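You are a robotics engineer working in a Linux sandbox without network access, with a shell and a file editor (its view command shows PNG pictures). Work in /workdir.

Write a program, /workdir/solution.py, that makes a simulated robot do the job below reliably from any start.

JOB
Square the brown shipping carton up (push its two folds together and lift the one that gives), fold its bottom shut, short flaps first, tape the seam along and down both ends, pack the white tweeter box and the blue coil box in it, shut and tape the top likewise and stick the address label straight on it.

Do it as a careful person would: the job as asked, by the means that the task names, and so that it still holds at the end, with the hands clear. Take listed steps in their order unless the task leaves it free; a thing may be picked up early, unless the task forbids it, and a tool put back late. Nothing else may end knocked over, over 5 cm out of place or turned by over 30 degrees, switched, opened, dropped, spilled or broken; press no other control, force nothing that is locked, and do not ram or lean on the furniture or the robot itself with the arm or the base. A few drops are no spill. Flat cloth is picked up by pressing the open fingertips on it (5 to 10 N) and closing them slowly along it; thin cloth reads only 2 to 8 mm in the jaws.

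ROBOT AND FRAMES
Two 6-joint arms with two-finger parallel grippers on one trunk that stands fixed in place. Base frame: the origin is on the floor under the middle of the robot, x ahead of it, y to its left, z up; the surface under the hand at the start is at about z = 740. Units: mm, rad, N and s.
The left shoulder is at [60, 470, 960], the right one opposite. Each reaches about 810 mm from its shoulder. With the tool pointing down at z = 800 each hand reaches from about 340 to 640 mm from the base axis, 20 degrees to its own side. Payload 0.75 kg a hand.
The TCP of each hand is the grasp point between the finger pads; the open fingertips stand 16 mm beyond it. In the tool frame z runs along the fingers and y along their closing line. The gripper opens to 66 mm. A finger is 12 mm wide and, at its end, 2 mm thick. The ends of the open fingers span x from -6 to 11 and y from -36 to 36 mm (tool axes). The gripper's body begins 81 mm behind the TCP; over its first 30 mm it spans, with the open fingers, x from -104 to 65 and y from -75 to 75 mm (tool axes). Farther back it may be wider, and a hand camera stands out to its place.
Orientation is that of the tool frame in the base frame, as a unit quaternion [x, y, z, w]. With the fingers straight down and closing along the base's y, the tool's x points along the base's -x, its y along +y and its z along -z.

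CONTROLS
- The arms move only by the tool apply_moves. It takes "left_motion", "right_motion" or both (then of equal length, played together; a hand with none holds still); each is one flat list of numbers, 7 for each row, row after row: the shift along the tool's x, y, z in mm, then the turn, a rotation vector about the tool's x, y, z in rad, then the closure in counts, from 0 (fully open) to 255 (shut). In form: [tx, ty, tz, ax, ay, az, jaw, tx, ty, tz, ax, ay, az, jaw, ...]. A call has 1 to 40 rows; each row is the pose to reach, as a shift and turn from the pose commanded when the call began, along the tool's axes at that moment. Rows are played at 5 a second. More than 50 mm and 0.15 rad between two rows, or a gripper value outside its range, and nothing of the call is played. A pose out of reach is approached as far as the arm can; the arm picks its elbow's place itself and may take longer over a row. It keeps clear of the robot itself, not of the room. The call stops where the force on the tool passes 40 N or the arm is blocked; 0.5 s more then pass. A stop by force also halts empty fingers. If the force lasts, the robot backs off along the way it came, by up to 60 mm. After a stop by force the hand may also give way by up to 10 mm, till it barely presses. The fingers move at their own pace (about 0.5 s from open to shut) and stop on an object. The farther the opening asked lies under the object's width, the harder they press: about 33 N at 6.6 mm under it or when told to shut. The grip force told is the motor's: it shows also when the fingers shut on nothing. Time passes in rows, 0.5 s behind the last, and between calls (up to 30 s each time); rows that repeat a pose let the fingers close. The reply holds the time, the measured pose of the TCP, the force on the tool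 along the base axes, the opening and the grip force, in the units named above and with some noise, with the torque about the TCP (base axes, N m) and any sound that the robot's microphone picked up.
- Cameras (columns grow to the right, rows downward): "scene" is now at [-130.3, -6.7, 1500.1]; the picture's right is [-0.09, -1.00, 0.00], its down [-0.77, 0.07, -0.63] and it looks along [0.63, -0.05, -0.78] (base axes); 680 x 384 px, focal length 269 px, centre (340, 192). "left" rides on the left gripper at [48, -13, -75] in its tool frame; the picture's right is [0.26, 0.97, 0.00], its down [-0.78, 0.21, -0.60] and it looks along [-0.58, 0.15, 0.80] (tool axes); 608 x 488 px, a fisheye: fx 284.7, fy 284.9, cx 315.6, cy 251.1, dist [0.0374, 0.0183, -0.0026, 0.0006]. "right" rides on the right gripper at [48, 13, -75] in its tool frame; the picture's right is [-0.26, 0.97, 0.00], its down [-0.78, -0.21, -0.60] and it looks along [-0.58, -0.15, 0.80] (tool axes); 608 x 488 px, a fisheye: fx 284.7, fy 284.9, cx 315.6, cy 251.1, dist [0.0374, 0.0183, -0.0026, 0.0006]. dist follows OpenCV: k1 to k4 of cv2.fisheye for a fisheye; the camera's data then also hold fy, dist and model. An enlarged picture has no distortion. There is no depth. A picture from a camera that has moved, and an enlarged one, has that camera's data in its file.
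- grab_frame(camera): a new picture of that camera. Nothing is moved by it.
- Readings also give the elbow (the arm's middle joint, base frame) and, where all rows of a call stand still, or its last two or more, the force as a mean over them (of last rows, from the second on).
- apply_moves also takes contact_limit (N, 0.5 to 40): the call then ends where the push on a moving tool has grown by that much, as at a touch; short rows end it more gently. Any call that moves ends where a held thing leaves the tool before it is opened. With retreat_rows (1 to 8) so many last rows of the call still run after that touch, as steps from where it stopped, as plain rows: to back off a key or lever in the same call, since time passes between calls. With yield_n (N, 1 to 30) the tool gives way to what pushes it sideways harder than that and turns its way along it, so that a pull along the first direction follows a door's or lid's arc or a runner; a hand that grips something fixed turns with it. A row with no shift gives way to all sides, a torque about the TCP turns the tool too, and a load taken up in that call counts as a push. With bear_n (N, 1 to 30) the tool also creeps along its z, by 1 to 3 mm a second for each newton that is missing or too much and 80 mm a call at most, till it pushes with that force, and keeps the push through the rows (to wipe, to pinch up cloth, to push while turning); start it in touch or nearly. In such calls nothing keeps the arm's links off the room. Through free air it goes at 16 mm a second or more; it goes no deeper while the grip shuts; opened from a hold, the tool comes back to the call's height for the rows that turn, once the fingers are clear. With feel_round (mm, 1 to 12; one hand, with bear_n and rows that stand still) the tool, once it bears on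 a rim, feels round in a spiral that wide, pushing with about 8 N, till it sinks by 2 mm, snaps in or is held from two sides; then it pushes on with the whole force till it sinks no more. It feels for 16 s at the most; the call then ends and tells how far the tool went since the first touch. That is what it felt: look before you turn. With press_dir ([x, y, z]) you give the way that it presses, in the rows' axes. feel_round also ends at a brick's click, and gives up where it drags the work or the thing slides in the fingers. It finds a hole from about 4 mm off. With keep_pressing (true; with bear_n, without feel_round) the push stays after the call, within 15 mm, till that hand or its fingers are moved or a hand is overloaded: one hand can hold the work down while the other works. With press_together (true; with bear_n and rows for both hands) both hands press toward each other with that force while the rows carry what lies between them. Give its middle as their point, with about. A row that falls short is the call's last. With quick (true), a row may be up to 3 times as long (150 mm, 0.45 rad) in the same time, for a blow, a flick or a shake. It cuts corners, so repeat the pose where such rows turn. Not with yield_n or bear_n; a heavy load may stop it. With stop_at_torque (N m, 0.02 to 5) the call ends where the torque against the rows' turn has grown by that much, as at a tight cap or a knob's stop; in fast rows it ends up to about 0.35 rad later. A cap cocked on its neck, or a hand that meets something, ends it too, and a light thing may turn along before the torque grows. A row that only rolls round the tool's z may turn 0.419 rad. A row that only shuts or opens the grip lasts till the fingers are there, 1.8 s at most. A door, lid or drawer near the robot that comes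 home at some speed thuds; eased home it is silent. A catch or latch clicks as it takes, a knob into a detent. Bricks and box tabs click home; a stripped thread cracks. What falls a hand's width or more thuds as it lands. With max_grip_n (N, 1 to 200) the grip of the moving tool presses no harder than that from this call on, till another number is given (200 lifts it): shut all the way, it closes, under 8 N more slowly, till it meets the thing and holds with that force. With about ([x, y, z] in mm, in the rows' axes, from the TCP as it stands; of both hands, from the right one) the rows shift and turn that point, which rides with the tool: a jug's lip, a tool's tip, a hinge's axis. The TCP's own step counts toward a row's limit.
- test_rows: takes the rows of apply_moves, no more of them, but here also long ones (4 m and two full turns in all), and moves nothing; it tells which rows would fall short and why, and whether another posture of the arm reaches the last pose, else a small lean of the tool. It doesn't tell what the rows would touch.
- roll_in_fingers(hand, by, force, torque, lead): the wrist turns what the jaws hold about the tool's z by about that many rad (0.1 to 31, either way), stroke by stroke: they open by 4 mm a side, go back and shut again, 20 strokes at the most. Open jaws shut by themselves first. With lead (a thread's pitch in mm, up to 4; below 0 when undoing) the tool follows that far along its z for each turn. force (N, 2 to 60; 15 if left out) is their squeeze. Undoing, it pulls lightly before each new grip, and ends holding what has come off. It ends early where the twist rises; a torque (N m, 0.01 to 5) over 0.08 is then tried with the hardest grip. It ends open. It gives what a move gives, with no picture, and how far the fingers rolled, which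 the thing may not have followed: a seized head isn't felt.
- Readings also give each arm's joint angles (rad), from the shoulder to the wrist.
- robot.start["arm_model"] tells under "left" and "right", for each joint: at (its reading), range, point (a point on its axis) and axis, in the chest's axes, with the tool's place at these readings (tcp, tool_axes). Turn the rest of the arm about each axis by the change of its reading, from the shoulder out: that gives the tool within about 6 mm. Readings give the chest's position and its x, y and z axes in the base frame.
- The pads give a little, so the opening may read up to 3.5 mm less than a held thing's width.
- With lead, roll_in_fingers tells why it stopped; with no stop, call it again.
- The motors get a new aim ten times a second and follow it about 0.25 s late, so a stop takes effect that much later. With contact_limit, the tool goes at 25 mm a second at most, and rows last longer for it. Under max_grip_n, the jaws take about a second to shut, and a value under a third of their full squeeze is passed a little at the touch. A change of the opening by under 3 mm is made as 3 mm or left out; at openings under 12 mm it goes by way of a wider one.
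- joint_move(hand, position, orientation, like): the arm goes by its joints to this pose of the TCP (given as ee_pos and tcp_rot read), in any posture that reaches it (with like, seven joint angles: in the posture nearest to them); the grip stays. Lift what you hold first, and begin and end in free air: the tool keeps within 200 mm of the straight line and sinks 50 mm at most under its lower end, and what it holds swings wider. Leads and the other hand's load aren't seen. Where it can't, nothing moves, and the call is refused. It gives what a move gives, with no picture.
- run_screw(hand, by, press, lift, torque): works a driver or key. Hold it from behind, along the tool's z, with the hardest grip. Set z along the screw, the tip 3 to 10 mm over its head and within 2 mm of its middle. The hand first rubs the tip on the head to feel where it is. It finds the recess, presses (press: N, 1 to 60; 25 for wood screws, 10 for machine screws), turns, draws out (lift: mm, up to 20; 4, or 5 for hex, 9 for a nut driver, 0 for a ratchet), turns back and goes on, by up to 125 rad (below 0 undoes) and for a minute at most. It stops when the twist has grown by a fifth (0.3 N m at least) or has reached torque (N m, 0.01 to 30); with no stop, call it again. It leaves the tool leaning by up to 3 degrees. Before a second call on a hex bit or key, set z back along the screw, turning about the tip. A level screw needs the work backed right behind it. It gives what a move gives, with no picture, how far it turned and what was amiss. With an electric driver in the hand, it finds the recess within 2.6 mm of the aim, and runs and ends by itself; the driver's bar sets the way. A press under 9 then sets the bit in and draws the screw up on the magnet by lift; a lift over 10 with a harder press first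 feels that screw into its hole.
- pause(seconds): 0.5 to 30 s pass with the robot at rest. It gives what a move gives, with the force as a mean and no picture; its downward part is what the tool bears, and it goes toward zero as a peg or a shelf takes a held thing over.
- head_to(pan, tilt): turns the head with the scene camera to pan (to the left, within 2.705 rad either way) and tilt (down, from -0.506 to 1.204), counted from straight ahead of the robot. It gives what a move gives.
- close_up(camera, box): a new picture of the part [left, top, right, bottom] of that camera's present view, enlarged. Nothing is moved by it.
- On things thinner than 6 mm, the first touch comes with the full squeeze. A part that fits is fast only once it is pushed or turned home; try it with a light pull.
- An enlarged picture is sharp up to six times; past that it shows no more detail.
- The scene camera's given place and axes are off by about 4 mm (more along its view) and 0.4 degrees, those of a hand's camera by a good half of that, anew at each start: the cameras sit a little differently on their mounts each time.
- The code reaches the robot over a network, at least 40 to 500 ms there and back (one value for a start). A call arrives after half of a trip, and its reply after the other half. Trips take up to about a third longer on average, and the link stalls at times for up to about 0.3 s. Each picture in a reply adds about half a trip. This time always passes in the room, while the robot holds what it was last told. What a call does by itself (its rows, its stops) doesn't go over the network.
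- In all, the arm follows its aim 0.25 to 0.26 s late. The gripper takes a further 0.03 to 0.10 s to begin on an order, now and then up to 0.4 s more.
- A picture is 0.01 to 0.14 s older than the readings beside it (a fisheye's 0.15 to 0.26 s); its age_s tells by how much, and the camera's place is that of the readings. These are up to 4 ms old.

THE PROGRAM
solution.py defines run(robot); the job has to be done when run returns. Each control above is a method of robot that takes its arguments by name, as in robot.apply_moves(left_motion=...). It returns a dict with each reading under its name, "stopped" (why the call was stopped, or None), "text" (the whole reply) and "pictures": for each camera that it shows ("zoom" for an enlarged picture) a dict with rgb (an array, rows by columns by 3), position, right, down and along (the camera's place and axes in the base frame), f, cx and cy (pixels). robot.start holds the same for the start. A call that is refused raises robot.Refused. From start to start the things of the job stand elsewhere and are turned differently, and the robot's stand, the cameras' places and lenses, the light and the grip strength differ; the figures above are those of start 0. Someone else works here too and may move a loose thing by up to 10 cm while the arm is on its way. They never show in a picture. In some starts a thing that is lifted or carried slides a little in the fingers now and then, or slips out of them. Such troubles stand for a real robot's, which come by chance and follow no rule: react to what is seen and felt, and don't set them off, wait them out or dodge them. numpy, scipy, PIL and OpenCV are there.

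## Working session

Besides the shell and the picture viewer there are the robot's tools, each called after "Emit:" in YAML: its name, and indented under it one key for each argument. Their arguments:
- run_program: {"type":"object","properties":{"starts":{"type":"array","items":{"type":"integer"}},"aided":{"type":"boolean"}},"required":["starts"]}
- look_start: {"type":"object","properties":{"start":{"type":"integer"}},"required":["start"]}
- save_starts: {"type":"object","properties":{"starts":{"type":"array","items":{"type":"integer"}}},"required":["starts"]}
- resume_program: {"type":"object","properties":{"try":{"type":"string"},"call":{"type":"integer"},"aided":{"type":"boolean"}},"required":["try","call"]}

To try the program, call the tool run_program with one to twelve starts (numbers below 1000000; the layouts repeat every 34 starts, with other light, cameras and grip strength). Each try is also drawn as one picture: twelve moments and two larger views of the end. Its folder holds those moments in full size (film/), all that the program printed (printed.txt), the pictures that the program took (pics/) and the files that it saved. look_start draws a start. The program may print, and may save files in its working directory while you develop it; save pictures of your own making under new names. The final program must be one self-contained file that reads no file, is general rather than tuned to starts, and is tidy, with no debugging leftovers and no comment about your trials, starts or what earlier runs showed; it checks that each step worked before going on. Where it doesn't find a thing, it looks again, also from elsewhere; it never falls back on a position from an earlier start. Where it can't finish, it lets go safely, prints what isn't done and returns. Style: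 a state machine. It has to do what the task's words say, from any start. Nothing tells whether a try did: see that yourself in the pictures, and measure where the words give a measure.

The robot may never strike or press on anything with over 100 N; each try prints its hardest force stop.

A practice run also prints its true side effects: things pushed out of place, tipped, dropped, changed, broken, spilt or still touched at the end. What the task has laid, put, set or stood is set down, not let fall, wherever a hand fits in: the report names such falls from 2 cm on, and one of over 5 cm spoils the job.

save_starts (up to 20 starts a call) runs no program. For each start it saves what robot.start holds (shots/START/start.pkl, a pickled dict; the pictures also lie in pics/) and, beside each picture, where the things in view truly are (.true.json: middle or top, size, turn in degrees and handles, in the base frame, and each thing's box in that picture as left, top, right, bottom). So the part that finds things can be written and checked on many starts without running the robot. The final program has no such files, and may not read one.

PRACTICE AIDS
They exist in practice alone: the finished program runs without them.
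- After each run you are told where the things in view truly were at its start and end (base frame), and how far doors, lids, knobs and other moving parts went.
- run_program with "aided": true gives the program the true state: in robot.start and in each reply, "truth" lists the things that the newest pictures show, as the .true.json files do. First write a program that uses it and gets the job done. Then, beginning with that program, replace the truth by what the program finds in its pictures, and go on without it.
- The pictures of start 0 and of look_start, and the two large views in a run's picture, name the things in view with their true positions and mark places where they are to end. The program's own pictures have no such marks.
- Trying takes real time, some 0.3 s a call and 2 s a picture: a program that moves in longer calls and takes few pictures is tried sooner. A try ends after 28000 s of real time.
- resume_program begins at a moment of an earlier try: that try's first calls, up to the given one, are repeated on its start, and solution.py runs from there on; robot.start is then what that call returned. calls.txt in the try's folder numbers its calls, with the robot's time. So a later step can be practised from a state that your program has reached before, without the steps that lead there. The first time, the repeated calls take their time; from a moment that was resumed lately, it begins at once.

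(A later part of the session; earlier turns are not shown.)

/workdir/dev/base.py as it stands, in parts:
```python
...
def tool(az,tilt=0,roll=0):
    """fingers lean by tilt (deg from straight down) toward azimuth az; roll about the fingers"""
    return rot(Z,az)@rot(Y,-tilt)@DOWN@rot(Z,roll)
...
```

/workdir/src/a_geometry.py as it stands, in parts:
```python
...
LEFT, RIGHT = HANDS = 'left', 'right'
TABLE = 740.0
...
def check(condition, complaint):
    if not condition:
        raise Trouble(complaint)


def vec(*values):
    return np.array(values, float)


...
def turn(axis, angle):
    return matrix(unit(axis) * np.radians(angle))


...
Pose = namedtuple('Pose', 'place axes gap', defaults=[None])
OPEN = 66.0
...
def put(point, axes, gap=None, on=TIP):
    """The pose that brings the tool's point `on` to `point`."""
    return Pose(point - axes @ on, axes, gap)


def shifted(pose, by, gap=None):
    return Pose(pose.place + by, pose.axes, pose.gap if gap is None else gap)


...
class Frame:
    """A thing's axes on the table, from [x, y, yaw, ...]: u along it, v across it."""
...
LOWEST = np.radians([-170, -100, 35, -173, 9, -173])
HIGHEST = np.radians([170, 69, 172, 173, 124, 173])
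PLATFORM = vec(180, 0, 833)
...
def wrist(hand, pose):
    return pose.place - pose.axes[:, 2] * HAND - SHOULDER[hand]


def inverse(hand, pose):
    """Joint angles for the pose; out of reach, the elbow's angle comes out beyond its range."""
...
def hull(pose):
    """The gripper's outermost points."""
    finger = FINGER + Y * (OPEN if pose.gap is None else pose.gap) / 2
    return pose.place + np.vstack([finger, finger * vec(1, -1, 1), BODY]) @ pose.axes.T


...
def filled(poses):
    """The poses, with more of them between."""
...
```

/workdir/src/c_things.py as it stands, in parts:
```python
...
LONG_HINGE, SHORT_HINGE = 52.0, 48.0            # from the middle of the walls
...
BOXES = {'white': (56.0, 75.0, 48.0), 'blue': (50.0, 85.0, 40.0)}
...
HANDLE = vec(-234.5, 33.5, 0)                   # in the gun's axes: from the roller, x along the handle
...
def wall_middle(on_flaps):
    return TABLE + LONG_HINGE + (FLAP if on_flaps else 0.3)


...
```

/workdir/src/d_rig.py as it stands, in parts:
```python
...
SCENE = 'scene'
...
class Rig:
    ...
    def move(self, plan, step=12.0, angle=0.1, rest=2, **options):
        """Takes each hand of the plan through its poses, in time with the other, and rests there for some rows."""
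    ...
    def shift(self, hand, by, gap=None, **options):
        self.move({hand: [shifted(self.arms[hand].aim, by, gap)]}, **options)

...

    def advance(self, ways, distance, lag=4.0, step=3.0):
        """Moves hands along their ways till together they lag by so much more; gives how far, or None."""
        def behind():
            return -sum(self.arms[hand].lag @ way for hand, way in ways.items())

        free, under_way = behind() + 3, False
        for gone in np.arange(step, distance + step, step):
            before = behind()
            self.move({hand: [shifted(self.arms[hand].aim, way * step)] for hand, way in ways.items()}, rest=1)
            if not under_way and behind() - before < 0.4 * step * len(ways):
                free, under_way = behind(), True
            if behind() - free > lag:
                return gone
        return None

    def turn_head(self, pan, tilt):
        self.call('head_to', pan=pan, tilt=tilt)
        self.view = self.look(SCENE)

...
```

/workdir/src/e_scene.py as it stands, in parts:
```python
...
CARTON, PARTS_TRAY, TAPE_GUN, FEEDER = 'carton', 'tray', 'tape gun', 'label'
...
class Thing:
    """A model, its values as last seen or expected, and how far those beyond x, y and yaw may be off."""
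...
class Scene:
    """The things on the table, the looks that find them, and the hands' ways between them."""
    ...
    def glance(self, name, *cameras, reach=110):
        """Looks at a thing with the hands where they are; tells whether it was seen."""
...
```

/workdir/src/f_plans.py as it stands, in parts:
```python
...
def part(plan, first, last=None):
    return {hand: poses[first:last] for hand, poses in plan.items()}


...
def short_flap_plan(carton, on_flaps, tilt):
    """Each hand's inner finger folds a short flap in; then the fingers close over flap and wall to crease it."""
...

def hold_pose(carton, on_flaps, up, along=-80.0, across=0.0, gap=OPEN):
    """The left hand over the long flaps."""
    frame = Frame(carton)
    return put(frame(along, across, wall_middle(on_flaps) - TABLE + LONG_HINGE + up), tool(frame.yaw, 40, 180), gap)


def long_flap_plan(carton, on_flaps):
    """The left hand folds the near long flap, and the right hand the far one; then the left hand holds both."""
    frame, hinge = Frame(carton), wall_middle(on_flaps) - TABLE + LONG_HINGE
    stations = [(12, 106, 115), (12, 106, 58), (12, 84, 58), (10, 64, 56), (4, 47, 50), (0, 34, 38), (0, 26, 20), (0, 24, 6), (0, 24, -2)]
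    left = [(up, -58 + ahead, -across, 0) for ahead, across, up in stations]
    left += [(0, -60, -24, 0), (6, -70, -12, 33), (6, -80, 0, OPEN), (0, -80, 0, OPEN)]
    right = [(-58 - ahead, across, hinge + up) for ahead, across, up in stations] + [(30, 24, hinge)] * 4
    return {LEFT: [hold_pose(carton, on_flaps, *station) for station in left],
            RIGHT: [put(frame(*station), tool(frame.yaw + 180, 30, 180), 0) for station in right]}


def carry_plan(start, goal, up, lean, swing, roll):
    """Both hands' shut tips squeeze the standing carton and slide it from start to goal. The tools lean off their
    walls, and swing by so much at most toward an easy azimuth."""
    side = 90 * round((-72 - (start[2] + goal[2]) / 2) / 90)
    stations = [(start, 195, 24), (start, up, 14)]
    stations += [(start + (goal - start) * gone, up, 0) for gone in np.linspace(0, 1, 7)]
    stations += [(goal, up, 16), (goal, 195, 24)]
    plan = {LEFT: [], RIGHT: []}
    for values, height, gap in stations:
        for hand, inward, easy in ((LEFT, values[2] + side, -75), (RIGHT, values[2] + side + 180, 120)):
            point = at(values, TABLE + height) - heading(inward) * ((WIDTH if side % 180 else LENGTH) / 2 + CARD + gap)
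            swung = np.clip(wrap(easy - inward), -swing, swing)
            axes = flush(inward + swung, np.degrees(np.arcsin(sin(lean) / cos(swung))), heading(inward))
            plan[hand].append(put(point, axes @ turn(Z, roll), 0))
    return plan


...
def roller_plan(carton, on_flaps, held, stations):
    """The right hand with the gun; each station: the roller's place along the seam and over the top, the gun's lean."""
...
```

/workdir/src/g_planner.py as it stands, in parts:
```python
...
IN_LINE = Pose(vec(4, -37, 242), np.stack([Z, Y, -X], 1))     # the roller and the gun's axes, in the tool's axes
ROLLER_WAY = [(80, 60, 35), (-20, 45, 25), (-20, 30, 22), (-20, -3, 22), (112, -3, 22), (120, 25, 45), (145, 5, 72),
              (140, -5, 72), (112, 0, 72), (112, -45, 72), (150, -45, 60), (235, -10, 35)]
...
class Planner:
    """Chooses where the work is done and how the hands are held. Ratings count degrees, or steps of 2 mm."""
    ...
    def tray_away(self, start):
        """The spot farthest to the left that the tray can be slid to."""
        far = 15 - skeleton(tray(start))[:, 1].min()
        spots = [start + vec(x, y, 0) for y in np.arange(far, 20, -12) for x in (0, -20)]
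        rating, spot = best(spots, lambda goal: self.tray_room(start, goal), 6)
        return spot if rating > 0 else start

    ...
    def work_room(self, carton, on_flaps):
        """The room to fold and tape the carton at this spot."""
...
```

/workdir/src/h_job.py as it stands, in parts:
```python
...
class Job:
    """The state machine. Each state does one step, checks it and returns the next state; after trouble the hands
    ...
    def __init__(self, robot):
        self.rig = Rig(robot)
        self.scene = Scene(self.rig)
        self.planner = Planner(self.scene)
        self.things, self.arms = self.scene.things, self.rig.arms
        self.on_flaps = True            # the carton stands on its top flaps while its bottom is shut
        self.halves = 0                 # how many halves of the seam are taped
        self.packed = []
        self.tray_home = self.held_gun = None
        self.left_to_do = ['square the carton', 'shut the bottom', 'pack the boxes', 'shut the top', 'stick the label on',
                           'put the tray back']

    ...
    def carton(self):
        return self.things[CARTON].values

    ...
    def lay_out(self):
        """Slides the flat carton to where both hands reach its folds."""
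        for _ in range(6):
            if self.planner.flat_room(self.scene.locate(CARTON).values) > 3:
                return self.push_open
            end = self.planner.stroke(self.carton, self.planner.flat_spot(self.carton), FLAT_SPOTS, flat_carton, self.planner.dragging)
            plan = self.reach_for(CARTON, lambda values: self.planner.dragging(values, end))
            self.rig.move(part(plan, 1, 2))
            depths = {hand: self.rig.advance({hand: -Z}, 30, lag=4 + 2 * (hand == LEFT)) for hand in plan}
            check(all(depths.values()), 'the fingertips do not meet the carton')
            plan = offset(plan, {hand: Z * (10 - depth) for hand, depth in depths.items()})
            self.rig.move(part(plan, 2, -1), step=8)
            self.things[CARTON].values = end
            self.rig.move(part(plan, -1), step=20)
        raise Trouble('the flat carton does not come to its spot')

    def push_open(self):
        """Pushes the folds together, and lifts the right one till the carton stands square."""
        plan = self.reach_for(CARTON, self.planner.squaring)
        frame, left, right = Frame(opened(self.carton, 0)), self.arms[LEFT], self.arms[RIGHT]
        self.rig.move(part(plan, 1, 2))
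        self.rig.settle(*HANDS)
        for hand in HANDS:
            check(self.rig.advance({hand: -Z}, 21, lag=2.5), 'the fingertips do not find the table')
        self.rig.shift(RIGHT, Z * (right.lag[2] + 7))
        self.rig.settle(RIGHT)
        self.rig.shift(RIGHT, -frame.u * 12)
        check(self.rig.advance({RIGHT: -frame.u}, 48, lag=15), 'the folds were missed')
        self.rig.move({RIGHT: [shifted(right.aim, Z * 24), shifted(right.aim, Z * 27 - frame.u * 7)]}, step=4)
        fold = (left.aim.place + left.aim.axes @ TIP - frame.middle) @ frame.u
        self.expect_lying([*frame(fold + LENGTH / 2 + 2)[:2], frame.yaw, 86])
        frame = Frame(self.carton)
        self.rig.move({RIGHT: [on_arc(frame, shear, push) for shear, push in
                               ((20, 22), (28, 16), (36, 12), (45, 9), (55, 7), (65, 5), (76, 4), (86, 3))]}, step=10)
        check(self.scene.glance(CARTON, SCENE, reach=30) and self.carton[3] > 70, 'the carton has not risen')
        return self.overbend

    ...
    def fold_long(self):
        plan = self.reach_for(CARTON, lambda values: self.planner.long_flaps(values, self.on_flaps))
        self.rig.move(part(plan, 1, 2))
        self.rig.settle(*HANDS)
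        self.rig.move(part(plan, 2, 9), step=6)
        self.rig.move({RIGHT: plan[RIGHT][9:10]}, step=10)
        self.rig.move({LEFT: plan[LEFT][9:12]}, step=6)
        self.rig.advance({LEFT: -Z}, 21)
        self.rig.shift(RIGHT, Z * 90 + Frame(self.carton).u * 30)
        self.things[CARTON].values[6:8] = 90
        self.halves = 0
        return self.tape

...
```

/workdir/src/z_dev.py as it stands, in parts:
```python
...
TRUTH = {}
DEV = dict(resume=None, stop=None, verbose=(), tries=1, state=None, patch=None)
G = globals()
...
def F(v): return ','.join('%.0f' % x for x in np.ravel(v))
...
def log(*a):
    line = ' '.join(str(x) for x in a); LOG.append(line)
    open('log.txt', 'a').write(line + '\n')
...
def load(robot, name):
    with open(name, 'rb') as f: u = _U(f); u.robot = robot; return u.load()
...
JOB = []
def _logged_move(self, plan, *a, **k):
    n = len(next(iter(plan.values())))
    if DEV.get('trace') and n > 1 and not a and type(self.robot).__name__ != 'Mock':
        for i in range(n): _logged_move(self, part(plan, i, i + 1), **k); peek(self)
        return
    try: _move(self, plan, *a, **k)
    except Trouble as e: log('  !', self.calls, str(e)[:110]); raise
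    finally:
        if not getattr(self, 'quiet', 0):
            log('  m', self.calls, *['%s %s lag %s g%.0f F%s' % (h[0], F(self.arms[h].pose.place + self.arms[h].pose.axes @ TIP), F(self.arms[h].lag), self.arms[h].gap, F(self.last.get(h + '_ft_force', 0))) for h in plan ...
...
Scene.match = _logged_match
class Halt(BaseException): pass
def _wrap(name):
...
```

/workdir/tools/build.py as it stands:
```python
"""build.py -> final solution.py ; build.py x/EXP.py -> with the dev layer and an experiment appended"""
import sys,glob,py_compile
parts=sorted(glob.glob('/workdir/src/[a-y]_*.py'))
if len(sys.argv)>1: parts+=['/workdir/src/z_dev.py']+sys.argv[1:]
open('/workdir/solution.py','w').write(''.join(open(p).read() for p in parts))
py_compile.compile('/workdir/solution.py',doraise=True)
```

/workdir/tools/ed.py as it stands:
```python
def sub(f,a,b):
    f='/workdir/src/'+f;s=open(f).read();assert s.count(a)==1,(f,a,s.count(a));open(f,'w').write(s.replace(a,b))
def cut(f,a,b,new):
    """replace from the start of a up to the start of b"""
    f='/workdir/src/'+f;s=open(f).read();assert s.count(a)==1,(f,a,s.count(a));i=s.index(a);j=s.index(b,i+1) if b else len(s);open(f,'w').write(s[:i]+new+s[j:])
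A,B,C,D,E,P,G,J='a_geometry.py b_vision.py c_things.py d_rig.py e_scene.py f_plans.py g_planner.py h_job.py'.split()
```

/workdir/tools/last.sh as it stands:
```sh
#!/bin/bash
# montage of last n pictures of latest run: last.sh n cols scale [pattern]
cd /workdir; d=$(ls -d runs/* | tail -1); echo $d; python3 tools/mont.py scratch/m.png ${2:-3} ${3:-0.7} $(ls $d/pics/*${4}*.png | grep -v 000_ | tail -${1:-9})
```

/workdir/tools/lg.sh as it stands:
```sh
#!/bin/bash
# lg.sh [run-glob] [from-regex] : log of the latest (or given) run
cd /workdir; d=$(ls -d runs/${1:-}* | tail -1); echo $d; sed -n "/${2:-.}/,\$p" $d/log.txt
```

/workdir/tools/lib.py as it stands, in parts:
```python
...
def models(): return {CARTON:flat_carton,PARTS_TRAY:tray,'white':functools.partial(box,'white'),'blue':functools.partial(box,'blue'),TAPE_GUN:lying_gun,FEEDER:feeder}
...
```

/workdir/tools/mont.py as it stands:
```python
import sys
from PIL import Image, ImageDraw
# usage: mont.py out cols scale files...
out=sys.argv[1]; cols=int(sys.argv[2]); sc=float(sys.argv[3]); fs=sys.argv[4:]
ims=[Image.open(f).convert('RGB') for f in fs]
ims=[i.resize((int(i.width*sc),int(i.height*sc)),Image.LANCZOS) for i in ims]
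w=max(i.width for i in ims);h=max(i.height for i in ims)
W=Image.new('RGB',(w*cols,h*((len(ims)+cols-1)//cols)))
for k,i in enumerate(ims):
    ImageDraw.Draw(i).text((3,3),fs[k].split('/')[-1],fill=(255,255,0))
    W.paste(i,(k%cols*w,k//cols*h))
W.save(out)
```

View /workdir/scratch/m.png

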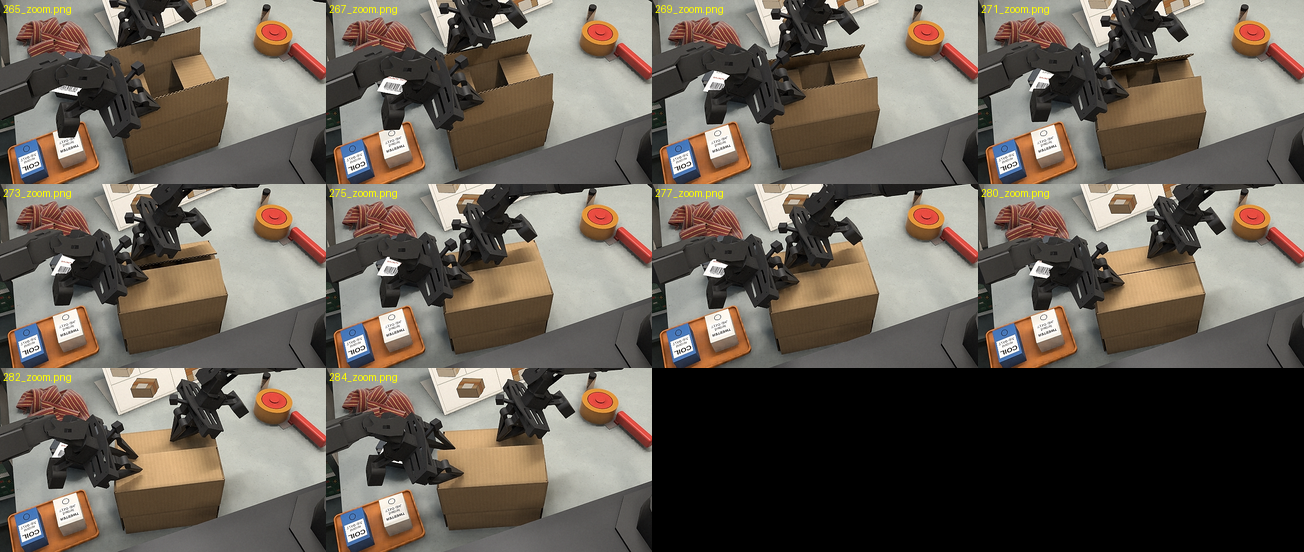

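```bash
cd /workdir/tools; python3 - <<'E'
from ed import *
cut(D,"    def advance(self","    def turn_head","""    def advance(self, ways, distance, lag=4.0, step=3.0, stall=0.6):
        \"\"\"Moves hands along their ways till they stall and fall behind by `lag`; gives how far, or None. A hand
        stalls when it misses that share of a step.\"\"\"
        def behind():
            return -sum(self.arms[hand].lag @ way for hand, way in ways.items())

        free = behind() + 3
        for gone in np.arange(step, distance + step, step):
            before = behind()
            self.move({hand: [shifted(self.arms[hand].aim, way * step)] for hand, way in ways.items()}, rest=1)
            if behind() - before < stall * step * len(ways):
                free = behind()
            if behind() - free > lag:
                return gone
        return None

""")
sub(J,"48, lag=15)","48, lag=14, stall=0.3)")
sub(J,"lag=4 + 2 * (hand == LEFT))","lag=3 + 4 * (hand == LEFT))")
sub(P,"def hold_pose(carton, on_flaps, up, along=-80.0, across=0.0, gap=OPEN):","def hold_pose(carton, on_flaps, up, along=-78.0, across=0.0, gap=48):")
cut(P,"def long_flap_plan","def carry_plan",'''def long_flap_plan(carton, on_flaps):
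    """The left hand folds the near long flap and the right hand the far one, opposite each other."""
    frame, hinge = Frame(carton), wall_middle(on_flaps) - TABLE + LONG_HINGE
    stations = [(22, 106, 115), (22, 106, 58), (22, 84, 58), (22, 62, 56), (14, 42, 50), (4, 28, 34), (0, 22, 15), (0, 24, 0)]
    return {LEFT: [hold_pose(carton, on_flaps, up, -55 + ahead, -across, 0) for ahead, across, up in stations],
            RIGHT: [put(frame(-55 - ahead, across, hinge + up), tool(frame.yaw + 180, 30, 180), 0)
                    for ahead, across, up in stations]}


''')
cut(J,"        self.rig.move(part(plan, 2, 9), step=6)","        self.halves = 0\n        return self.tape","""        self.rig.move(part(plan, 2), step=6)
        for hand in HANDS:
            check(self.rig.advance({hand: -Z}, 30, lag=2.5), 'the long flaps were missed')
        self.carton[6:8] = 90
        check(self.scene.glance(CARTON, SCENE, reach=30) and min(self.carton[6:8]) > 80, 'the long flaps do not shut')
        left, frame = self.arms[LEFT], Frame(self.carton)
        self.rig.shift(RIGHT, frame.u * 70)
        self.rig.move({LEFT: [shifted(hold_pose(self.carton, self.on_flaps, 12, along, -24 + gap / 2, gap), -left.lag)
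                              for along, gap in ((-60, 0), (-66, 16), (-72, 32), (-78, 48))]}, step=4)
        self.rig.advance({LEFT: -Z}, 36)
        self.rig.shift(RIGHT, Z * 90 + frame.u * 30)
        self.rig.advance({LEFT: -Z}, 30)
""")
E
cd ..; cat > x/a.py <<'E'
DEV.update(resume='088_start27/m207', stop=['turn_round'], trace=True)
E
python3 tools/build.py x/a.py && timeout 300 python3 tools/mock.py 27; sed -n 225,300p dev/base.py
```

```text
survey 0 | make_room 6 | lay_out 16 | push_open 23 | overbend 37 | stand_up 45 | fold_short 57 | fold_long 67 | tape 82 | turn_round 98 | calls 98
mock 27 calls 98 rows 1212 pics 1
    def __init__(g,b,c,s,T): g.b,g.c,g.s,g.T=b,c,s,T;g.w=np.cross(Z,s)
    def P(g,a,z,lean,w=0,top=0,wall=0):
        Rt=gunR(g.s,lean)@g.T[1].T;r=Rt@g.T[0];f=Z*top+g.s*wall
        return (g.c+g.s*a+Z*z+g.w*w-r-f/1.0,mat(-np.cross(r,f)/4200)@Rt,255)
    def mv(g,*P,step=8,ang=0.05): g.b.play({'right':g.b.line('right',[g.P(*p) for p in P],step=step,ang=ang)})
    def go(g,*p,step=5): g.mv(p,step=step);return g.look(p)
    def cal(g):
        O,G=gunframe(g.b);pc,Rc=g.b.cmd['right'];g.T=[Rc.T@(O-pc),Rc.T@G]
    def look(g,tag=''):
        b=g.b;O,G=gunframe(b)
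        if O is None: return
        p,Rr=b.pose('right');d=O-g.c;r=V(d@g.s,d@g.w,d[2])
        fl=[int(b.truth[k]['now']) for k in ('C front bottom flap','C back bottom flap') if k in b.truth]
        print(tag,'rol',r.round(),'ln %.0f sd %.0f'%(-np.degrees(np.arcsin(G[:,0]@g.s)),np.degrees(np.arcsin(G[2,2]))),'in',(Rr.T@(O-p)).round(),fl,b.truth['C inside']['top'] if 'C inside' in b.truth else '',[(k,t) for k,t in b.truth.items() if 'tape' in k and 'gun' not in k] or '')
        return r
def couple(b,c,push,turn,ang,rad,z):
    """two fingertips on opposite walls swing the carton about its middle; ang = polar angle of the left tip, push = azimuth of its push"""
    L,R='left','right'
    def P(t,back=0,up=0):
        a=ang+t;e=rot(Z,a)@X;n=-rot(Z,push+t)@X
        pl=c+e*rad+n*back+Z*(z+up*0.7)+V(-.25,.5,0)*up;pr=c-e*rad-n*back+Z*(z+up)
        az=np.clip((push+t+180)%360-180,-85,-50)
        RL=tool(az,np.clip(30+(np.linalg.norm((pl-SH[L])[:2])-620)*0.18,30,60),0);RR=tool(push+t+180,25,180)
        return (pl-RL[:,2]*16,RL,255),(pr-RR[:,2]*16,RR,255)
    def both(seq,step=12): b.play({L:b.line(L,[P(*s)[0] for s in seq],step=step),R:b.line(R,[P(*s)[1] for s in seq],step=step)})
    for h,i in ((L,0),(R,1)):
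        p,Rr,_=P(0,20,120)[i]
        if np.linalg.norm(rv(b.cmd[h][1].T@Rr))>2: b.jm(h,p+Z*40,Rr)
    both([(0,20,120)],25);both([(0,20,0)],20)
    T=np.linspace(0,turn,16)
    b.play({L:[P(0,10)[0]]+[P(t)[0] for t in T],R:[P(0,10)[1]]+[P(t)[1] for t in T]})
    both([(turn,20,0)]);both([(turn,20,120)],25)
def gunarc(o,yaw,e,t):
    x=rot(Z,yaw)@X;e=np.radians(e);return (o+(-245*np.cos(e)+26*np.sin(e))*x+(245*np.sin(e)+26*np.cos(e))*Z,tool(yaw,t))
def hold(b,c,u,top):
    L='left';RL=tool(azim(u),35,180);p=V(*c[:2],top)-u*82-RL[:,2]*16
    b.jm(L,p+V(-30,60,130),RL);b.play({L:b.line(L,[(p+Z*40,RL,0),(p+Z*10,RL),(p-Z*9,RL)],step=10)})
def session(b,c,u,top,h=V(371,-628,766),yaw=10):
    L,R='left','right';x=rot(Z,yaw)@X;Rg=tool(yaw);c=V(*c[:2],top)
    b.go(R,V(*b.cmd[R][0][:2],1100));b.jm(R,h+Z*250,Rg)
    b.play({R:b.line(R,[(h+Z*60,Rg,0),(h,Rg,0)],step=20)});b.play({R:[(h,Rg,255)]*5})
    o=h+x*245-Z*26
    b.play({R:b.line(R,[gunarc(o,yaw,*s) for s in [(10,0),(20,0),(30,5),(40,15),(48,30),(50,45)]],step=15,ang=0.08)})
    g=GunT(b,c,u,None);g.cal()
    b.play({R:b.line(R,[(b.cmd[R][0]+Z*60,tool(yaw,35)),(V(430,-560,1130),tool(yaw,10))],step=15,ang=0.08)})
    g.mv((80,60,35),step=15);g.cal();g.mv((-20,45,25),step=15);g.cal();g.go(-20,30,22);g.cal()
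    g.mv((-20,-3,22));g.go(112,-3,22);g.mv((120,25,45),(145,5,72));g.cal();g.mv((140,-5,72));g.cal()
    g.go(112,0,72);g.go(112,-45,72)
    g.mv((150,-45,60),(230,-20,30,110),step=15);b.zoom(R,[200,0,508,248])
    b.play({R:b.line(R,[(V(440,-590,1080),tool(yaw,15)),(gunarc(o,yaw,50,35)[0]+Z*30,tool(yaw,35))]+[gunarc(o,yaw,*s) for s in [(50,35),(40,20),(30,5),(15,0),(0,0)]],step=15,ang=0.08)})
    b.play({R:b.line(R,[(None,None,0),(None,None,0),(b.cmd[R][0]+Z*250,None)])})
    b.go(L,b.cmd[L][0]+Z*30,step=8);b.go(L,b.cmd[L][0]+V(0,80,80))
```

```bash
cd /workdir; grep -n -A12 "^def gunframe" dev/base.py
```

```text
212:def gunframe(b,h='right',P=None):
213-    """true gun pose: roller centre and axes (y from the closing line)"""
214-    b.truth={};p,Rr=b.pose(h);b.grab(h)
215-    if 'red tape gun' not in b.truth: print('no gun',list(b.truth));return None,None
216-    g=b.truth['red tape gun']
217-    cen=np.array(g['centre']);d=unit(cen-np.array(g['handles'][0]));y=Rr[:,1]*b.v.get('gs',-1)
218-    z=unit(np.cross(d,y));y=np.cross(z,d);G=np.stack([d,y,z],1)@rot(Z,-np.degrees(np.arctan2(17,93)))
219-    return cen-G@V(-141.5,50.5,0),G
220-def gunR(s,lean):
221-    l=np.radians(lean);x=-(np.cos(l)*Z+np.sin(l)*s);y=-s*np.cos(l)+Z*np.sin(l)
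222-    return np.stack([x,y,np.cross(x,y)],1)
223-class GunT:
224-    """roller control from the true state (practice only)"""
```

```bash
cd /workdir/tools; python3 - <<'E'
from ed import *
sub('z_dev.py',"class Halt(BaseException): pass","""_weigh = Job.weigh_gun
def _logged_weigh(self):
    G['fit'], keep = (lambda *a, **k: FITS.append(_fit(*a, **k)) or FITS[-1]), []
    try: _weigh(self)
    finally:
        G['fit'] = _fit; aim, h = self.arms[RIGHT].aim, self.held_gun; A = aim.axes @ h.axes; r = aim.place + aim.axes @ h.place
        s = '  gun %d %.2f/%d in %s roller %s lean %.0f side %.0f' % (self.rig.calls, FITS[-1].share, FITS[-1].count, F(h.place), F(r), np.degrees(np.arccos(-A[2, 0])), np.degrees(np.arcsin(A[2, 2])))
        g = TRUTH.get('red tape gun')
        if g: s += ' centre err %s handle err %s' % (F(r + A @ vec(-141.5, 50.5, 0) - g['centre']), F(r + A @ HANDLE - g['handles'][0]))
        log(s)
_fit, FITS = fit, []
Job.weigh_gun = _logged_weigh
class Halt(BaseException): pass""")
sub('z_dev.py',"if DEV.get('trace') and n > 1","if JOB[0].entering in DEV.get('trace', ()) and n > 1")
E
cd ..; cat > x/a.py <<'E'
DEV.update(resume='088_start27/m207', stop=['turn_round'], trace=['fold_long'])
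E
python3 tools/build.py x/a.py && timeout 300 python3 tools/mock.py 27
```

```text
survey 0 | make_room 6 | lay_out 16 | push_open 23 | overbend 37 | stand_up 45 | fold_short 57 | fold_long 67 | tape 82 | turn_round 98 | calls 98
mock 27 calls 98 rows 1212 pics 1
```

Emit:
resume_program:
  try: "088_start27"
  call: 207
  aided: true

```text
start 27: the program ran to its end; ended at 622 s after 70 calls; force stops 0; side effects: ship gun is still touched; picture: runs/090_start27/film.png
truly, at the start (base frame, mm): brown shipping carton middle [383.0, -249.0, 742.0], turned -73.0 degrees; white tweeter box middle [339.0, 22.0, 769.0], turned 93.0 degrees; brown shipping carton inside top [340.0, -262.0, 818.0], turned -73.0 degrees; blue coil box middle [330.0, 111.0, 765.0], turned 97.0 degrees; address label middle [507.0, 14.0, 815.0], turned -123.0 degrees; orange parts tray middle [335.0, 66.0, 746.0], turned 95.0 degrees; label feeder middle [529.0, -1.0, 777.0], turned -123.0 degrees; brown shipping carton back wall middle [427.0, -392.0, 751.0], turned to 178.0 degrees (shut 90.0, open 0.0); brown shipping carton back top flap middle [512.0, -365.0, 751.0], turned to 0.0 degrees (shut 90.0, open 0.0); brown shipping carton back bottom flap middle [343.0, -418.0, 751.0], turned to 0.0 degrees (shut 90.0, open 0.0); brown shipping carton left top flap middle [453.0, -190.0, 748.0], turned to 0.0 degrees (shut 90.0, open 0.0); brown shipping carton left wall middle [372.0, -215.0, 748.0], turned to 2.0 degrees (shut 90.0, open 0.0); brown shipping carton front top flap middle [467.0, -222.0, 742.0], turned to 0.0 degrees (shut 90.0, open 0.0); brown shipping carton front bottom flap middle [298.0, -275.0, 742.0], turned to 0.0 degrees (shut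 90.0, open 0.0); red tape gun middle [460.0, -595.0, 769.0], turned 10.0 degrees; brown shipping carton left bottom flap middle [291.0, -241.0, 748.0], turned to 0.0 degrees (shut 90.0, open 0.0)
truly, at the end (base frame, mm): brown shipping carton middle [222.0, -159.0, 866.0], turned -105.0 degrees; white tweeter box middle [336.0, 62.0, 769.0], turned 93.0 degrees; brown shipping carton inside top [296.0, -178.0, 911.0], turned -105.0 degrees; blue coil box middle [329.0, 152.0, 765.0], turned 97.0 degrees; address label middle [507.0, 14.0, 815.0], turned -123.0 degrees; red tape gun middle [268.0, -721.0, 948.0], turned 179.0 degrees; orange parts tray middle [332.0, 107.0, 746.0], turned 95.0 degrees; brown shipping carton left wall middle [324.0, -72.0, 866.0], turned to 88.4 degrees (shut 90.0, open 0.0); brown shipping carton left bottom flap middle [313.0, -109.0, 914.0], turned to 88.8 degrees (shut 90.0, open 0.0); brown shipping carton front bottom flap middle [251.0, -166.0, 940.0], turned to 53.1 degrees (shut 90.0, open 0.0); lid middle [-130.0, -730.0, 973.0], turned 90.0 degrees; brown shipping carton back bottom flap middle [340.0, -194.0, 940.0], turned to 53.2 degrees (shut 90.0, open 0.0)
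truly, parts that move: brown shipping carton back wall turns from 90 (shut) to 0 (open) degrees: 178 at the start, 91.3 to 178 on the way, 91.9 at the end; brown shipping carton back top flap turns from 90 (shut) to 0 (open) degrees: 0 at the start, 0 to 6.5 on the way, 2.4 at the end; brown shipping carton back bottom flap turns from 90 (shut) to 0 (open) degrees: 0 at the start, -10.4 to 90.3 on the way, 53.2 at the end; brown shipping carton left top flap turns from 90 (shut) to 0 (open) degrees: 0 at the start, 0 to 0 on the way, -0 at the end; brown shipping carton left wall turns from 90 (shut) to 0 (open) degrees: 2 at the start, 2 to 88.8 on the way, 88.4 at the end; brown shipping carton front top flap turns from 90 (shut) to 0 (open) degrees: 0 at the start, -5.6 to 1.1 on the way, -1.1 at the end; brown shipping carton front bottom flap turns from 90 (shut) to 0 (open) degrees: 0 at the start, 0 to 90.3 on the way, 53.1 at the end; brown shipping carton left bottom flap turns from 90 (shut) to 0 (open) degrees: 0 at the start, 0 to 96.9 on the way, 88.8 at the end
fold_long 207 | tape 255 | tape: the right hand cannot follow its path
Not done: shut the bottom, pack the boxes, shut the top, stick the label on, put the tray back.
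calls 277
```

```bash
cd /workdir; tools/lg.sh "" "m 218"
```

```text
runs/090_start27
```

```bash
cd /workdir; tools/lg.sh "" "see 213"; tools/last.sh 8 4 0.52 ""
```

```text
runs/090_start27
  see 213 carton 317,-169,-89,87,90,91,0,-13 0.89/189 bb=-10 bw=93 lb=97 lw=87 rb=98 rw=87 C 235,-167,866 y-90 t90 I 311,-167,911
  m 214 l 213,-136,982 lag 1,0,6 g0 F1,-4,7 r 424,-92,976 lag -0,0,-0 g0 F2,2,5
  m 215 l 210,-136,975 lag -2,-1,-1 g0 F-1,2,2
  m 216 l 212,-136,975 lag 0,-0,-1 g0 F-3,9,-2 r 424,-93,975 lag 1,-0,-1 g0 F-16,-10,-5
  m 217 l 228,-136,977 lag -5,-0,1 g0 F-10,21,-4 r 405,-94,979 lag 3,-1,3 g0 F18,11,2
     T 218 bb=-2 bw=93 fb=6 lb=90 lw=87 rb=86 rw=87 C 231,-168,866 y-90 t90 I 308,-168,911
  m 219 l 245,-138,977 lag -11,-2,3 g0 F-11,15,0 r 385,-95,976 lag 5,-2,2 g0 F20,11,2
     T 220 bb=18 bt=2 bw=91 fb=14 lb=89 lw=89 rb=86 rw=89 C 236,-170,866 y-91 t90 I 313,-171,911
  m 221 l 261,-133,970 lag -14,-5,2 g0 F-10,3,2 r 369,-104,974 lag 8,-3,5 g0 F21,11,4
     T 222 bb=26 bw=92 fb=29 lb=89 lw=88 rb=87 rw=88 C 226,-161,866 y-98 t90 I 302,-172,911
  m 223 l 279,-125,959 lag -11,-7,7 g0 F-1,-10,10 r 352,-110,962 lag 6,-0,10 g0 F16,10,6
     T 224 bb=45 bw=93 fb=48 lb=89 lw=87 rb=89 rw=87 C 227,-161,866 y-97 t90 I 303,-170,911
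  m 225 l 289,-120,946 lag -6,-6,13 g0 F-1,-6,11 r 343,-111,945 lag 3,3,12 g0 F5,4,10
     T 226 bb=66 bw=93 fb=64 lb=89 lw=87 rb=89 rw=87 C 228,-161,866 y-97 t90 I 304,-171,911
  m 227 l 295,-119,933 lag 2,-5,15 g0 F4,-8,11 r 340,-110,923 lag -2,4,5 g0 F0,5,12
     T 228 bb=87 bt=3 bw=93 fb=77 ft=-2 lb=89 lw=87 rb=90 rw=87 C 230,-161,866 y-97 t90 I 306,-171,911
  adv 233 15.0 l 298,-119,920 lag 4,-4,17
  adv 235 6.0 r 342,-110,920 lag 0,4,8
  see 236 carton 308,-171,-96,87,90,91,90,89 0.87/78 bb=90 bt=4 bw=93 fb=90 ft=-3 lb=90 lw=87 rb=90 rw=87 C 231,-161,866 y-97 t90 I 307,-171,911
  m 237 r 336,-178,920 lag 1,6,8 g0 F10,13,2
  m 238 l 290,-108,929 lag 2,-3,14 g0 F8,-18,-1
     T 239 bb=90 bt=2 bw=93 fb=81 lb=90 lw=87 rb=90 rw=87 C 229,-161,866 y-97 t90 I 305,-171,911
  m 240 l 292,-105,928 lag -4,-5,14 g16 F7,-20,-0
     T 241 bb=90 bt=2 bw=93 fb=82 lb=90 lw=87 rb=90 rw=87 C 230,-161,866 y-98 t90 I 306,-172,911
  m 242 l 302,-98,928 lag -3,-4,14 g32 F5,-12,0
     T 243 bb=90 bt=2 bw=93 fb=84 lb=90 lw=87 rb=90 rw=87 C 231,-161,866 y-99 t90 I 307,-173,911
  m 244 l 306,-95,928 lag -7,-5,14 g48 F-5,-1,-1
     T 245 bb=90 bt=2 bw=93 fb=77 lb=90 lw=87 rb=90 rw=87 C 231,-161,866 y-99 t90 I 307,-173,911
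  adv 251 18.0 l 311,-96,921 lag -2,-7,24
  m 252 r 330,-215,1000 lag -1,-1,-2 g0 F-1,0,-10
  adv 255 9.0 l 316,-97,920 lag 2,-7,32
STATE tape 255 t=561
  see 256 tape g 378,-626,10 0.69/37 
  m 257 r 376,-624,836 lag -2,2,-4 g0 F-1,2,4
  see 259 tape g 379,-626,10 0.64/53 
  m 260 r 379,-622,748 lag -0,3,-2 g66 F4,-2,7
  m 261 r 379,-622,748 lag -0,3,-2 g22 F3,-1,6
  m 262 r 494,-603,924 lag -2,2,-9 g22 F14,-10,-5
  m 263 r 432,-562,1107 lag -0,-3,-7 g22 F-16,4,-16
  gun 265 0.52/47 in 41,-33,251 roller 439,-592,876 lean 1 side -1 centre err 8,2,-0 handle err 3,4,-0
  m 267 r 298,-223,1189 lag 1,-0,-5 g22 F-8,-9,-18
  gun 269 0.72/53 in 44,-37,249 roller 306,-154,964 lean 25 side -2 centre err 5,4,3 handle err 5,4,2
  m 270 r 294,-209,1177 lag 1,-1,-5 g22 F1,-0,5
  gun 272 0.82/50 in 46,-37,249 roller 309,-150,950 lean 22 side -1 centre err 5,3,2 handle err 7,4,1
  ! 272 the right hand cannot follow its path
  m 272 r 294,-209,1177 lag 1,-1,-5 g22 F0
  m 273 l 318,-100,933 lag 2,-2,13 g60 F7,-9,-2
  m 274 l 320,-71,974 lag 1,-1,5 g60 F12,-20,-1
  m 275 l 240,230,1026 lag 0,1,2 g60 F8,-11,4
  m 277 r 299,-740,1035 lag -1,-0,-9 g22 F0,2,-2
runs/090_start27
```

View /workdir/scratch/m.png

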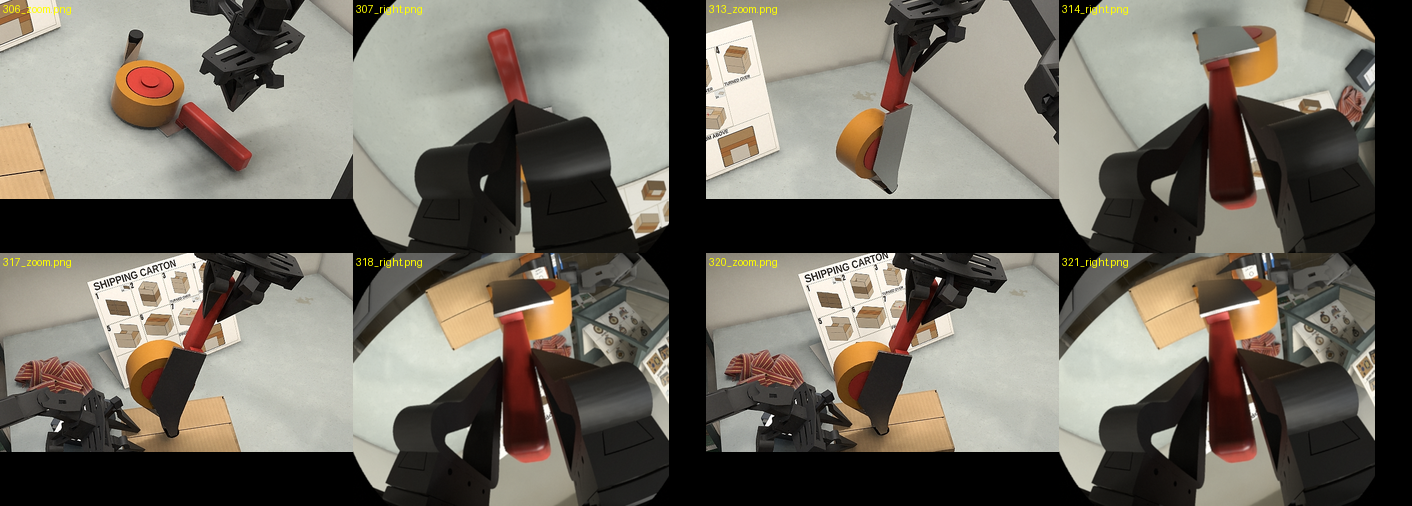

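```bash
cd /workdir/tools; cat >> lib.py <<'E'
def why(hand,poses):
    """what limits a path"""
    worst=(1e9,)
    for i,(a,b) in enumerate(zip(poses,poses[1:])):
        for p in filled([a,b]):
            q,w,pts=inverse(hand,p),wrist(hand,p),hull(p)
            c={**{'q%dlo'%(k+1):np.degrees(q-LOWEST)[k] for k in range(6)},**{'q%dhi'%(k+1):np.degrees(HIGHEST-q)[k] for k in range(6)},'rad':(np.hypot(w[0],w[1])-175)/3,'plat':(np.maximum(pts[:,0]-PLATFORM[0],pts[:,2]-PLATFORM[2]).min()-5)/3}
            k=min(c,key=c.get);worst=min(worst,(c[k],k,i))
    return '%3.0f %s@%d'%worst
E
python3 - <<'E'
from lib import *
for piv in (-10,0,10):
  R=turn(Y,piv);held=Pose(R@IN_LINE.place,R@IN_LINE.axes);print('pivot',piv,held.place)
  for yaw in (-80,-90,-100):
    for y in (-150,-175,-200):
      print(yaw,y,' | '.join('%d: %s'%(x,why(RIGHT,roller_plan(vec(x,y,yaw),True,held,ROLLER_WAY)[RIGHT])) for x in (300,325,350,375)))
E
```

```text
pivot -10 [-38.1 -37.  239. ]
-80 -150 300:   1 q5hi@5 | 325:   1 q5hi@5 | 350:   0 q5hi@5 | 375:  -3 q3lo@0
-80 -175 300:  -1 q5hi@5 | 325:  -2 q5hi@5 | 350:  -3 q5hi@5 | 375:  -4 q5hi@5
-80 -200 300:  -4 q5hi@5 | 325:  -5 q5hi@5 | 350:  -6 q5hi@5 | 375:  -7 q5hi@5
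-90 -150 300:   6 q5hi@5 | 325:   6 q5hi@5 | 350:   6 q5hi@5 | 375:   7 q5hi@5
-90 -175 300:   3 q5hi@5 | 325:   3 q5hi@5 | 350:   4 q5hi@5 | 375:   4 q5hi@5
-90 -200 300:   1 q5hi@5 | 325:   1 q5hi@5 | 350:   1 q5hi@5 | 375:   1 q5hi@5
-100 -150 300:   6 q5hi@10 | 325:   8 q5hi@10 | 350:  10 q5hi@10 | 375:  11 q5hi@10
-100 -175 300:   4 q5hi@10 | 325:   6 q5hi@10 | 350:   8 q5hi@10 | 375:   9 q5hi@5
-100 -200 300:   3 q5hi@10 | 325:   4 q5hi@5 | 350:   5 q5hi@5 | 375:   6 q5hi@5
pivot 0 [  4. -37. 242.]
-80 -150 300:   8 q5hi@5 | 325:   8 q5hi@6 | 350:   8 q5hi@5 | 375:   7 q5hi@5
-80 -175 300:   5 q5hi@6 | 325:   5 q5hi@6 | 350:   5 q5hi@5 | 375:   4 q5hi@5
-80 -200 300:   2 q5hi@5 | 325:   2 q5hi@5 | 350:   2 q5hi@6 | 375:   1 q5hi@5
-90 -150 300:  11 q5hi@5 | 325:  12 q5hi@5 | 350:  13 q5hi@5 | 375:  13 q5hi@5
-90 -175 300:   8 q5hi@5 | 325:   9 q5hi@5 | 350:  10 q5hi@5 | 375:  11 q5hi@5
-90 -200 300:   6 q5hi@5 | 325:   7 q5hi@5 | 350:   7 q5hi@5 | 375:   8 q5hi@5
-100 -150 300:   3 rad@4 | 325:  12 rad@4 | 350:  15 q5hi@5 | 375:  17 q5hi@5
-100 -175 300:   5 rad@4 | 325:  11 q5hi@5 | 350:  13 q5hi@5 | 375:  14 q5hi@5
-100 -200 300:   6 rad@0 | 325:   9 q5hi@5 | 350:  10 q5hi@5 | 375:  12 q5hi@5
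pivot 10 [ 46.  -37.  237.6]
-80 -150 300:  14 q5hi@5 | 325:  15 q5hi@5 | 350:  15 q5hi@5 | 375:  15 q5hi@5
-80 -175 300:  11 q5hi@5 | 325:  12 q5hi@5 | 350:  12 q5hi@5 | 375:  12 q5hi@5
-80 -200 300:   8 q5hi@5 | 325:   9 q5hi@5 | 350:   9 q5hi@5 | 375:  10 q5hi@5
-90 -150 300:  12 rad@0 | 325:  17 q5hi@5 | 350:  19 q5hi@5 | 375:  20 q5hi@5
-90 -175 300:  11 rad@4 | 325:  15 q5hi@5 | 350:  16 q5hi@5 | 375:  17 q5hi@5
-90 -200 300:  11 q5hi@5 | 325:  12 q5hi@5 | 350:  14 q5hi@6 | 375:  15 q5hi@5
-100 -150 300:  -8 rad@4 | 325:  -0 rad@4 | 350:   8 rad@4 | 375:  17 rad@4
-100 -175 300:  -6 rad@4 | 325:   2 rad@4 | 350:  10 rad@4 | 375:  18 rad@4
-100 -200 300:  -5 rad@0 | 325:   3 rad@0 | 350:  11 rad@0 | 375:  17 q5hi@5
```

```bash
cd /workdir/tools; cat >> lib.py <<'E'
LAY=pickle.load(open('/workdir/scratch/layouts.pkl','rb'))
def scene_of(n,away=True):
    V,edges=LAY[n];sc=Scene(None);sc.things.update({k:Thing(m,V[k]) for k,m in models().items()});sc.front,sc.left,sc.back=edges;pl=Planner(sc)
    if away:
        t=sc.things[PARTS_TRAY].values.copy();d=pl.tray_away(t)-t
        for k in (PARTS_TRAY,*BOXES): sc.things[k].values=sc.things[k].values+d
    return sc,pl
E
python3 - <<'E'
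from ed import *
sub(P,"stations = [(22, 106, 115), (22, 106, 58), (22, 84, 58), (22, 62, 56), (14, 42, 50), (4, 28, 34), (0, 22, 15), (0, 24, 0)]","stations = [(106, 115), (106, 58), (84, 58), (62, 56), (42, 50), (28, 34), (22, 15), (24, 0)]")
cut(P,"    return {LEFT: [hold_pose(carton, on_flaps, up, -55 + ahead","def carry_plan","""    return {LEFT: [hold_pose(carton, on_flaps, up, -48, -across, 0) for across, up in stations],
            RIGHT: [put(frame(-62, across, hinge + up), tool(frame.yaw + 180, 30, 180), 0) for across, up in stations]}


""")
from lib import *
sc,pl=scene_of(27)
for of in (True,False):
  for yaw in (-82,-90,-98):
    for y in (-155,-180,-205):
      print(of,yaw,y,' | '.join('%d: L%s R%s S%s %s'%((x,)+tuple(why(h,p[h]).split('@')[0] for p in (long_flap_plan(vec(x,y,yaw),of),) for h in HANDS)+(why(LEFT,short_flap_plan(vec(x,y,yaw),of,28)[LEFT]).split('@')[0],'%.0f'%pl.work_room(vec(x,y,yaw),of))) for x in (325,350,375)))
for n in range(34):
    V,e=LAY[n];print(n,e[0],e[1],'%.0f'%e[2],end=' ; ')
E
```

```text
True -82 -155 325: L  4 q6hi R 31 q3lo S 25 q5lo 4 | 350: L  8 q6hi R 23 q3lo S 26 q3lo 8 | 375: L 11 q6hi R 13 q3lo S 20 q3lo 8
True -82 -180 325: L  3 q6hi R 36 q3lo S 21 q3lo 3 | 350: L  6 q6hi R 28 q3lo S 16 q3lo 5 | 375: L  9 q6hi R 20 q3lo S  9 q3lo 5
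True -82 -205 325: L  1 q6hi R 40 q3lo S 10 q3lo 1 | 350: L  4 q6hi R 33 q3lo S  2 q3lo 3 | 375: L  4 q3lo R 25 q3lo S -9 q3lo 2
True -90 -155 325: L 20 q6hi R 35 q3lo S 27 q5lo 11 | 350: L 23 q6hi R 28 q3lo S 22 q3lo 12 | 375: L 25 q6hi R 19 q3lo S 15 q3lo 6
True -90 -180 325: L 17 q6hi R 37 q5lo S 18 q3lo 9 | 350: L 20 q6hi R 33 q3lo S 11 q3lo 9 | 375: L 17 q3lo R 25 q3lo S  2 q3lo 10
True -90 -205 325: L 15 q6hi R 38 q5lo S  5 q3lo 6 | 350: L 12 q3lo R 37 q3lo S -5 q3lo 7 | 375: L  4 q3lo R 30 q3lo S-31 q3lo 3
True -98 -155 325: L 33 q3lo R 33 q5lo S 22 q3lo 12 | 350: L 28 q3lo R 33 q3lo S 15 q3lo 13 | 375: L 21 q3lo R 25 q3lo S  7 q3lo 9
True -98 -180 325: L 24 q3lo R 33 q5lo S 11 q3lo 10 | 350: L 18 q3lo R 36 q5lo S  2 q3lo 12 | 375: L 10 q3lo R 30 q3lo S-13 q3lo 6
True -98 -205 325: L 13 q3lo R 34 q5lo S -5 q3lo 8 | 350: L  5 q3lo R 36 q5lo S-31 q3lo 1 | 375: L -7 q3lo R 34 q3lo S-55 q3lo -7
False -82 -155 325: L  7 q6hi R 30 plat S 15 q5lo 7 | 350: L 11 q6hi R 34 q5lo S 17 q5lo 11 | 375: L 15 q6hi R 28 q3lo S 19 q5lo 9
False -82 -180 325: L  5 q6hi R 30 plat S 19 q5lo 5 | 350: L  9 q6hi R 34 q5lo S 21 q5lo 9 | 375: L 12 q6hi R 33 q3lo S 21 q2hi 12
False -82 -205 325: L  3 q6hi R 30 plat S 20 plat 3 | 350: L  7 q6hi R 35 q5lo S 19 q3lo 7 | 375: L 10 q6hi R 37 q5lo S 12 q3lo 9
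False -90 -155 325: L 16 plat R 27 q5lo S 17 q5lo 12 | 350: L 22 plat R 30 q5lo S 20 q5lo 12 | 375: L 24 plat R 32 q5lo S 22 q5lo 6
False -90 -180 325: L 16 plat R 27 q5lo S 21 q5lo 11 | 350: L 22 plat R 30 q5lo S 22 q2hi 13 | 375: L 20 q2hi R 32 q5lo S 19 q3lo 13
False -90 -205 325: L 16 plat R 27 q5lo S 19 q2hi 11 | 350: L 18 q2hi R 30 q5lo S 14 q3lo 13 | 375: L 14 q3lo R 33 q5lo S  6 q3lo 7
False -98 -155 325: L 20 plat R 22 q5lo S 22 q5lo 10 | 350: L 22 plat R 25 q5lo S 23 q2hi 9 | 375: L 22 q2hi R 28 q5lo S 20 q2hi 3
False -98 -180 325: L 20 plat R 23 q5lo S 21 q2hi 9 | 350: L 20 q2hi R 25 q5lo S 18 q3lo 11 | 375: L 17 q2hi R 28 q5lo S 11 q3lo 8
False -98 -205 325: L 18 q2hi R 23 q5lo S 14 q3lo 9 | 350: L 14 q3lo R 25 q5lo S  6 q3lo 10 | 375: L  6 q3lo R 28 q5lo S -6 q3lo 5
0 205.0 190.0 590 ; 1 205.0 190.0 666 ; 2 315.0 185.0 636 ; 3 205.0 185.0 622 ; 4 205.0 80.0 590 ; 5 315.0 190.0 727 ; 6 275.0 195.0 590 ; 7 205.0 195.0 640 ; 8 205.0 185.0 655 ; 9 205.0 185.0 601 ; 10 205.0 190.0 592 ; 11 265.0 145.0 590 ; 12 205.0 185.0 590 ; 13 205.0 190.0 590 ; 14 225.0 140.0 590 ; 15 225.0 190.0 613 ; 16 205.0 190.0 616 ; 17 205.0 185.0 591 ; 18 220.0 150.0 594 ; 19 255.0 140.0 668 ; 20 205.0 180.0 590 ; 21 205.0 185.0 592 ; 22 205.0 190.0 636 ; 23 205.0 190.0 590 ; 24 315.0 195.0 677 ; 25 205.0 145.0 590 ; 26 205.0 180.0 590 ; 27 205.0 190.0 590 ; 28 205.0 185.0 590 ; 29 205.0 185.0 595 ; 30 205.0 185.0 590 ; 31 270.0 145.0 682 ; 32 205.0 195.0 590 ; 33 230.0 195.0 593 ; 
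```

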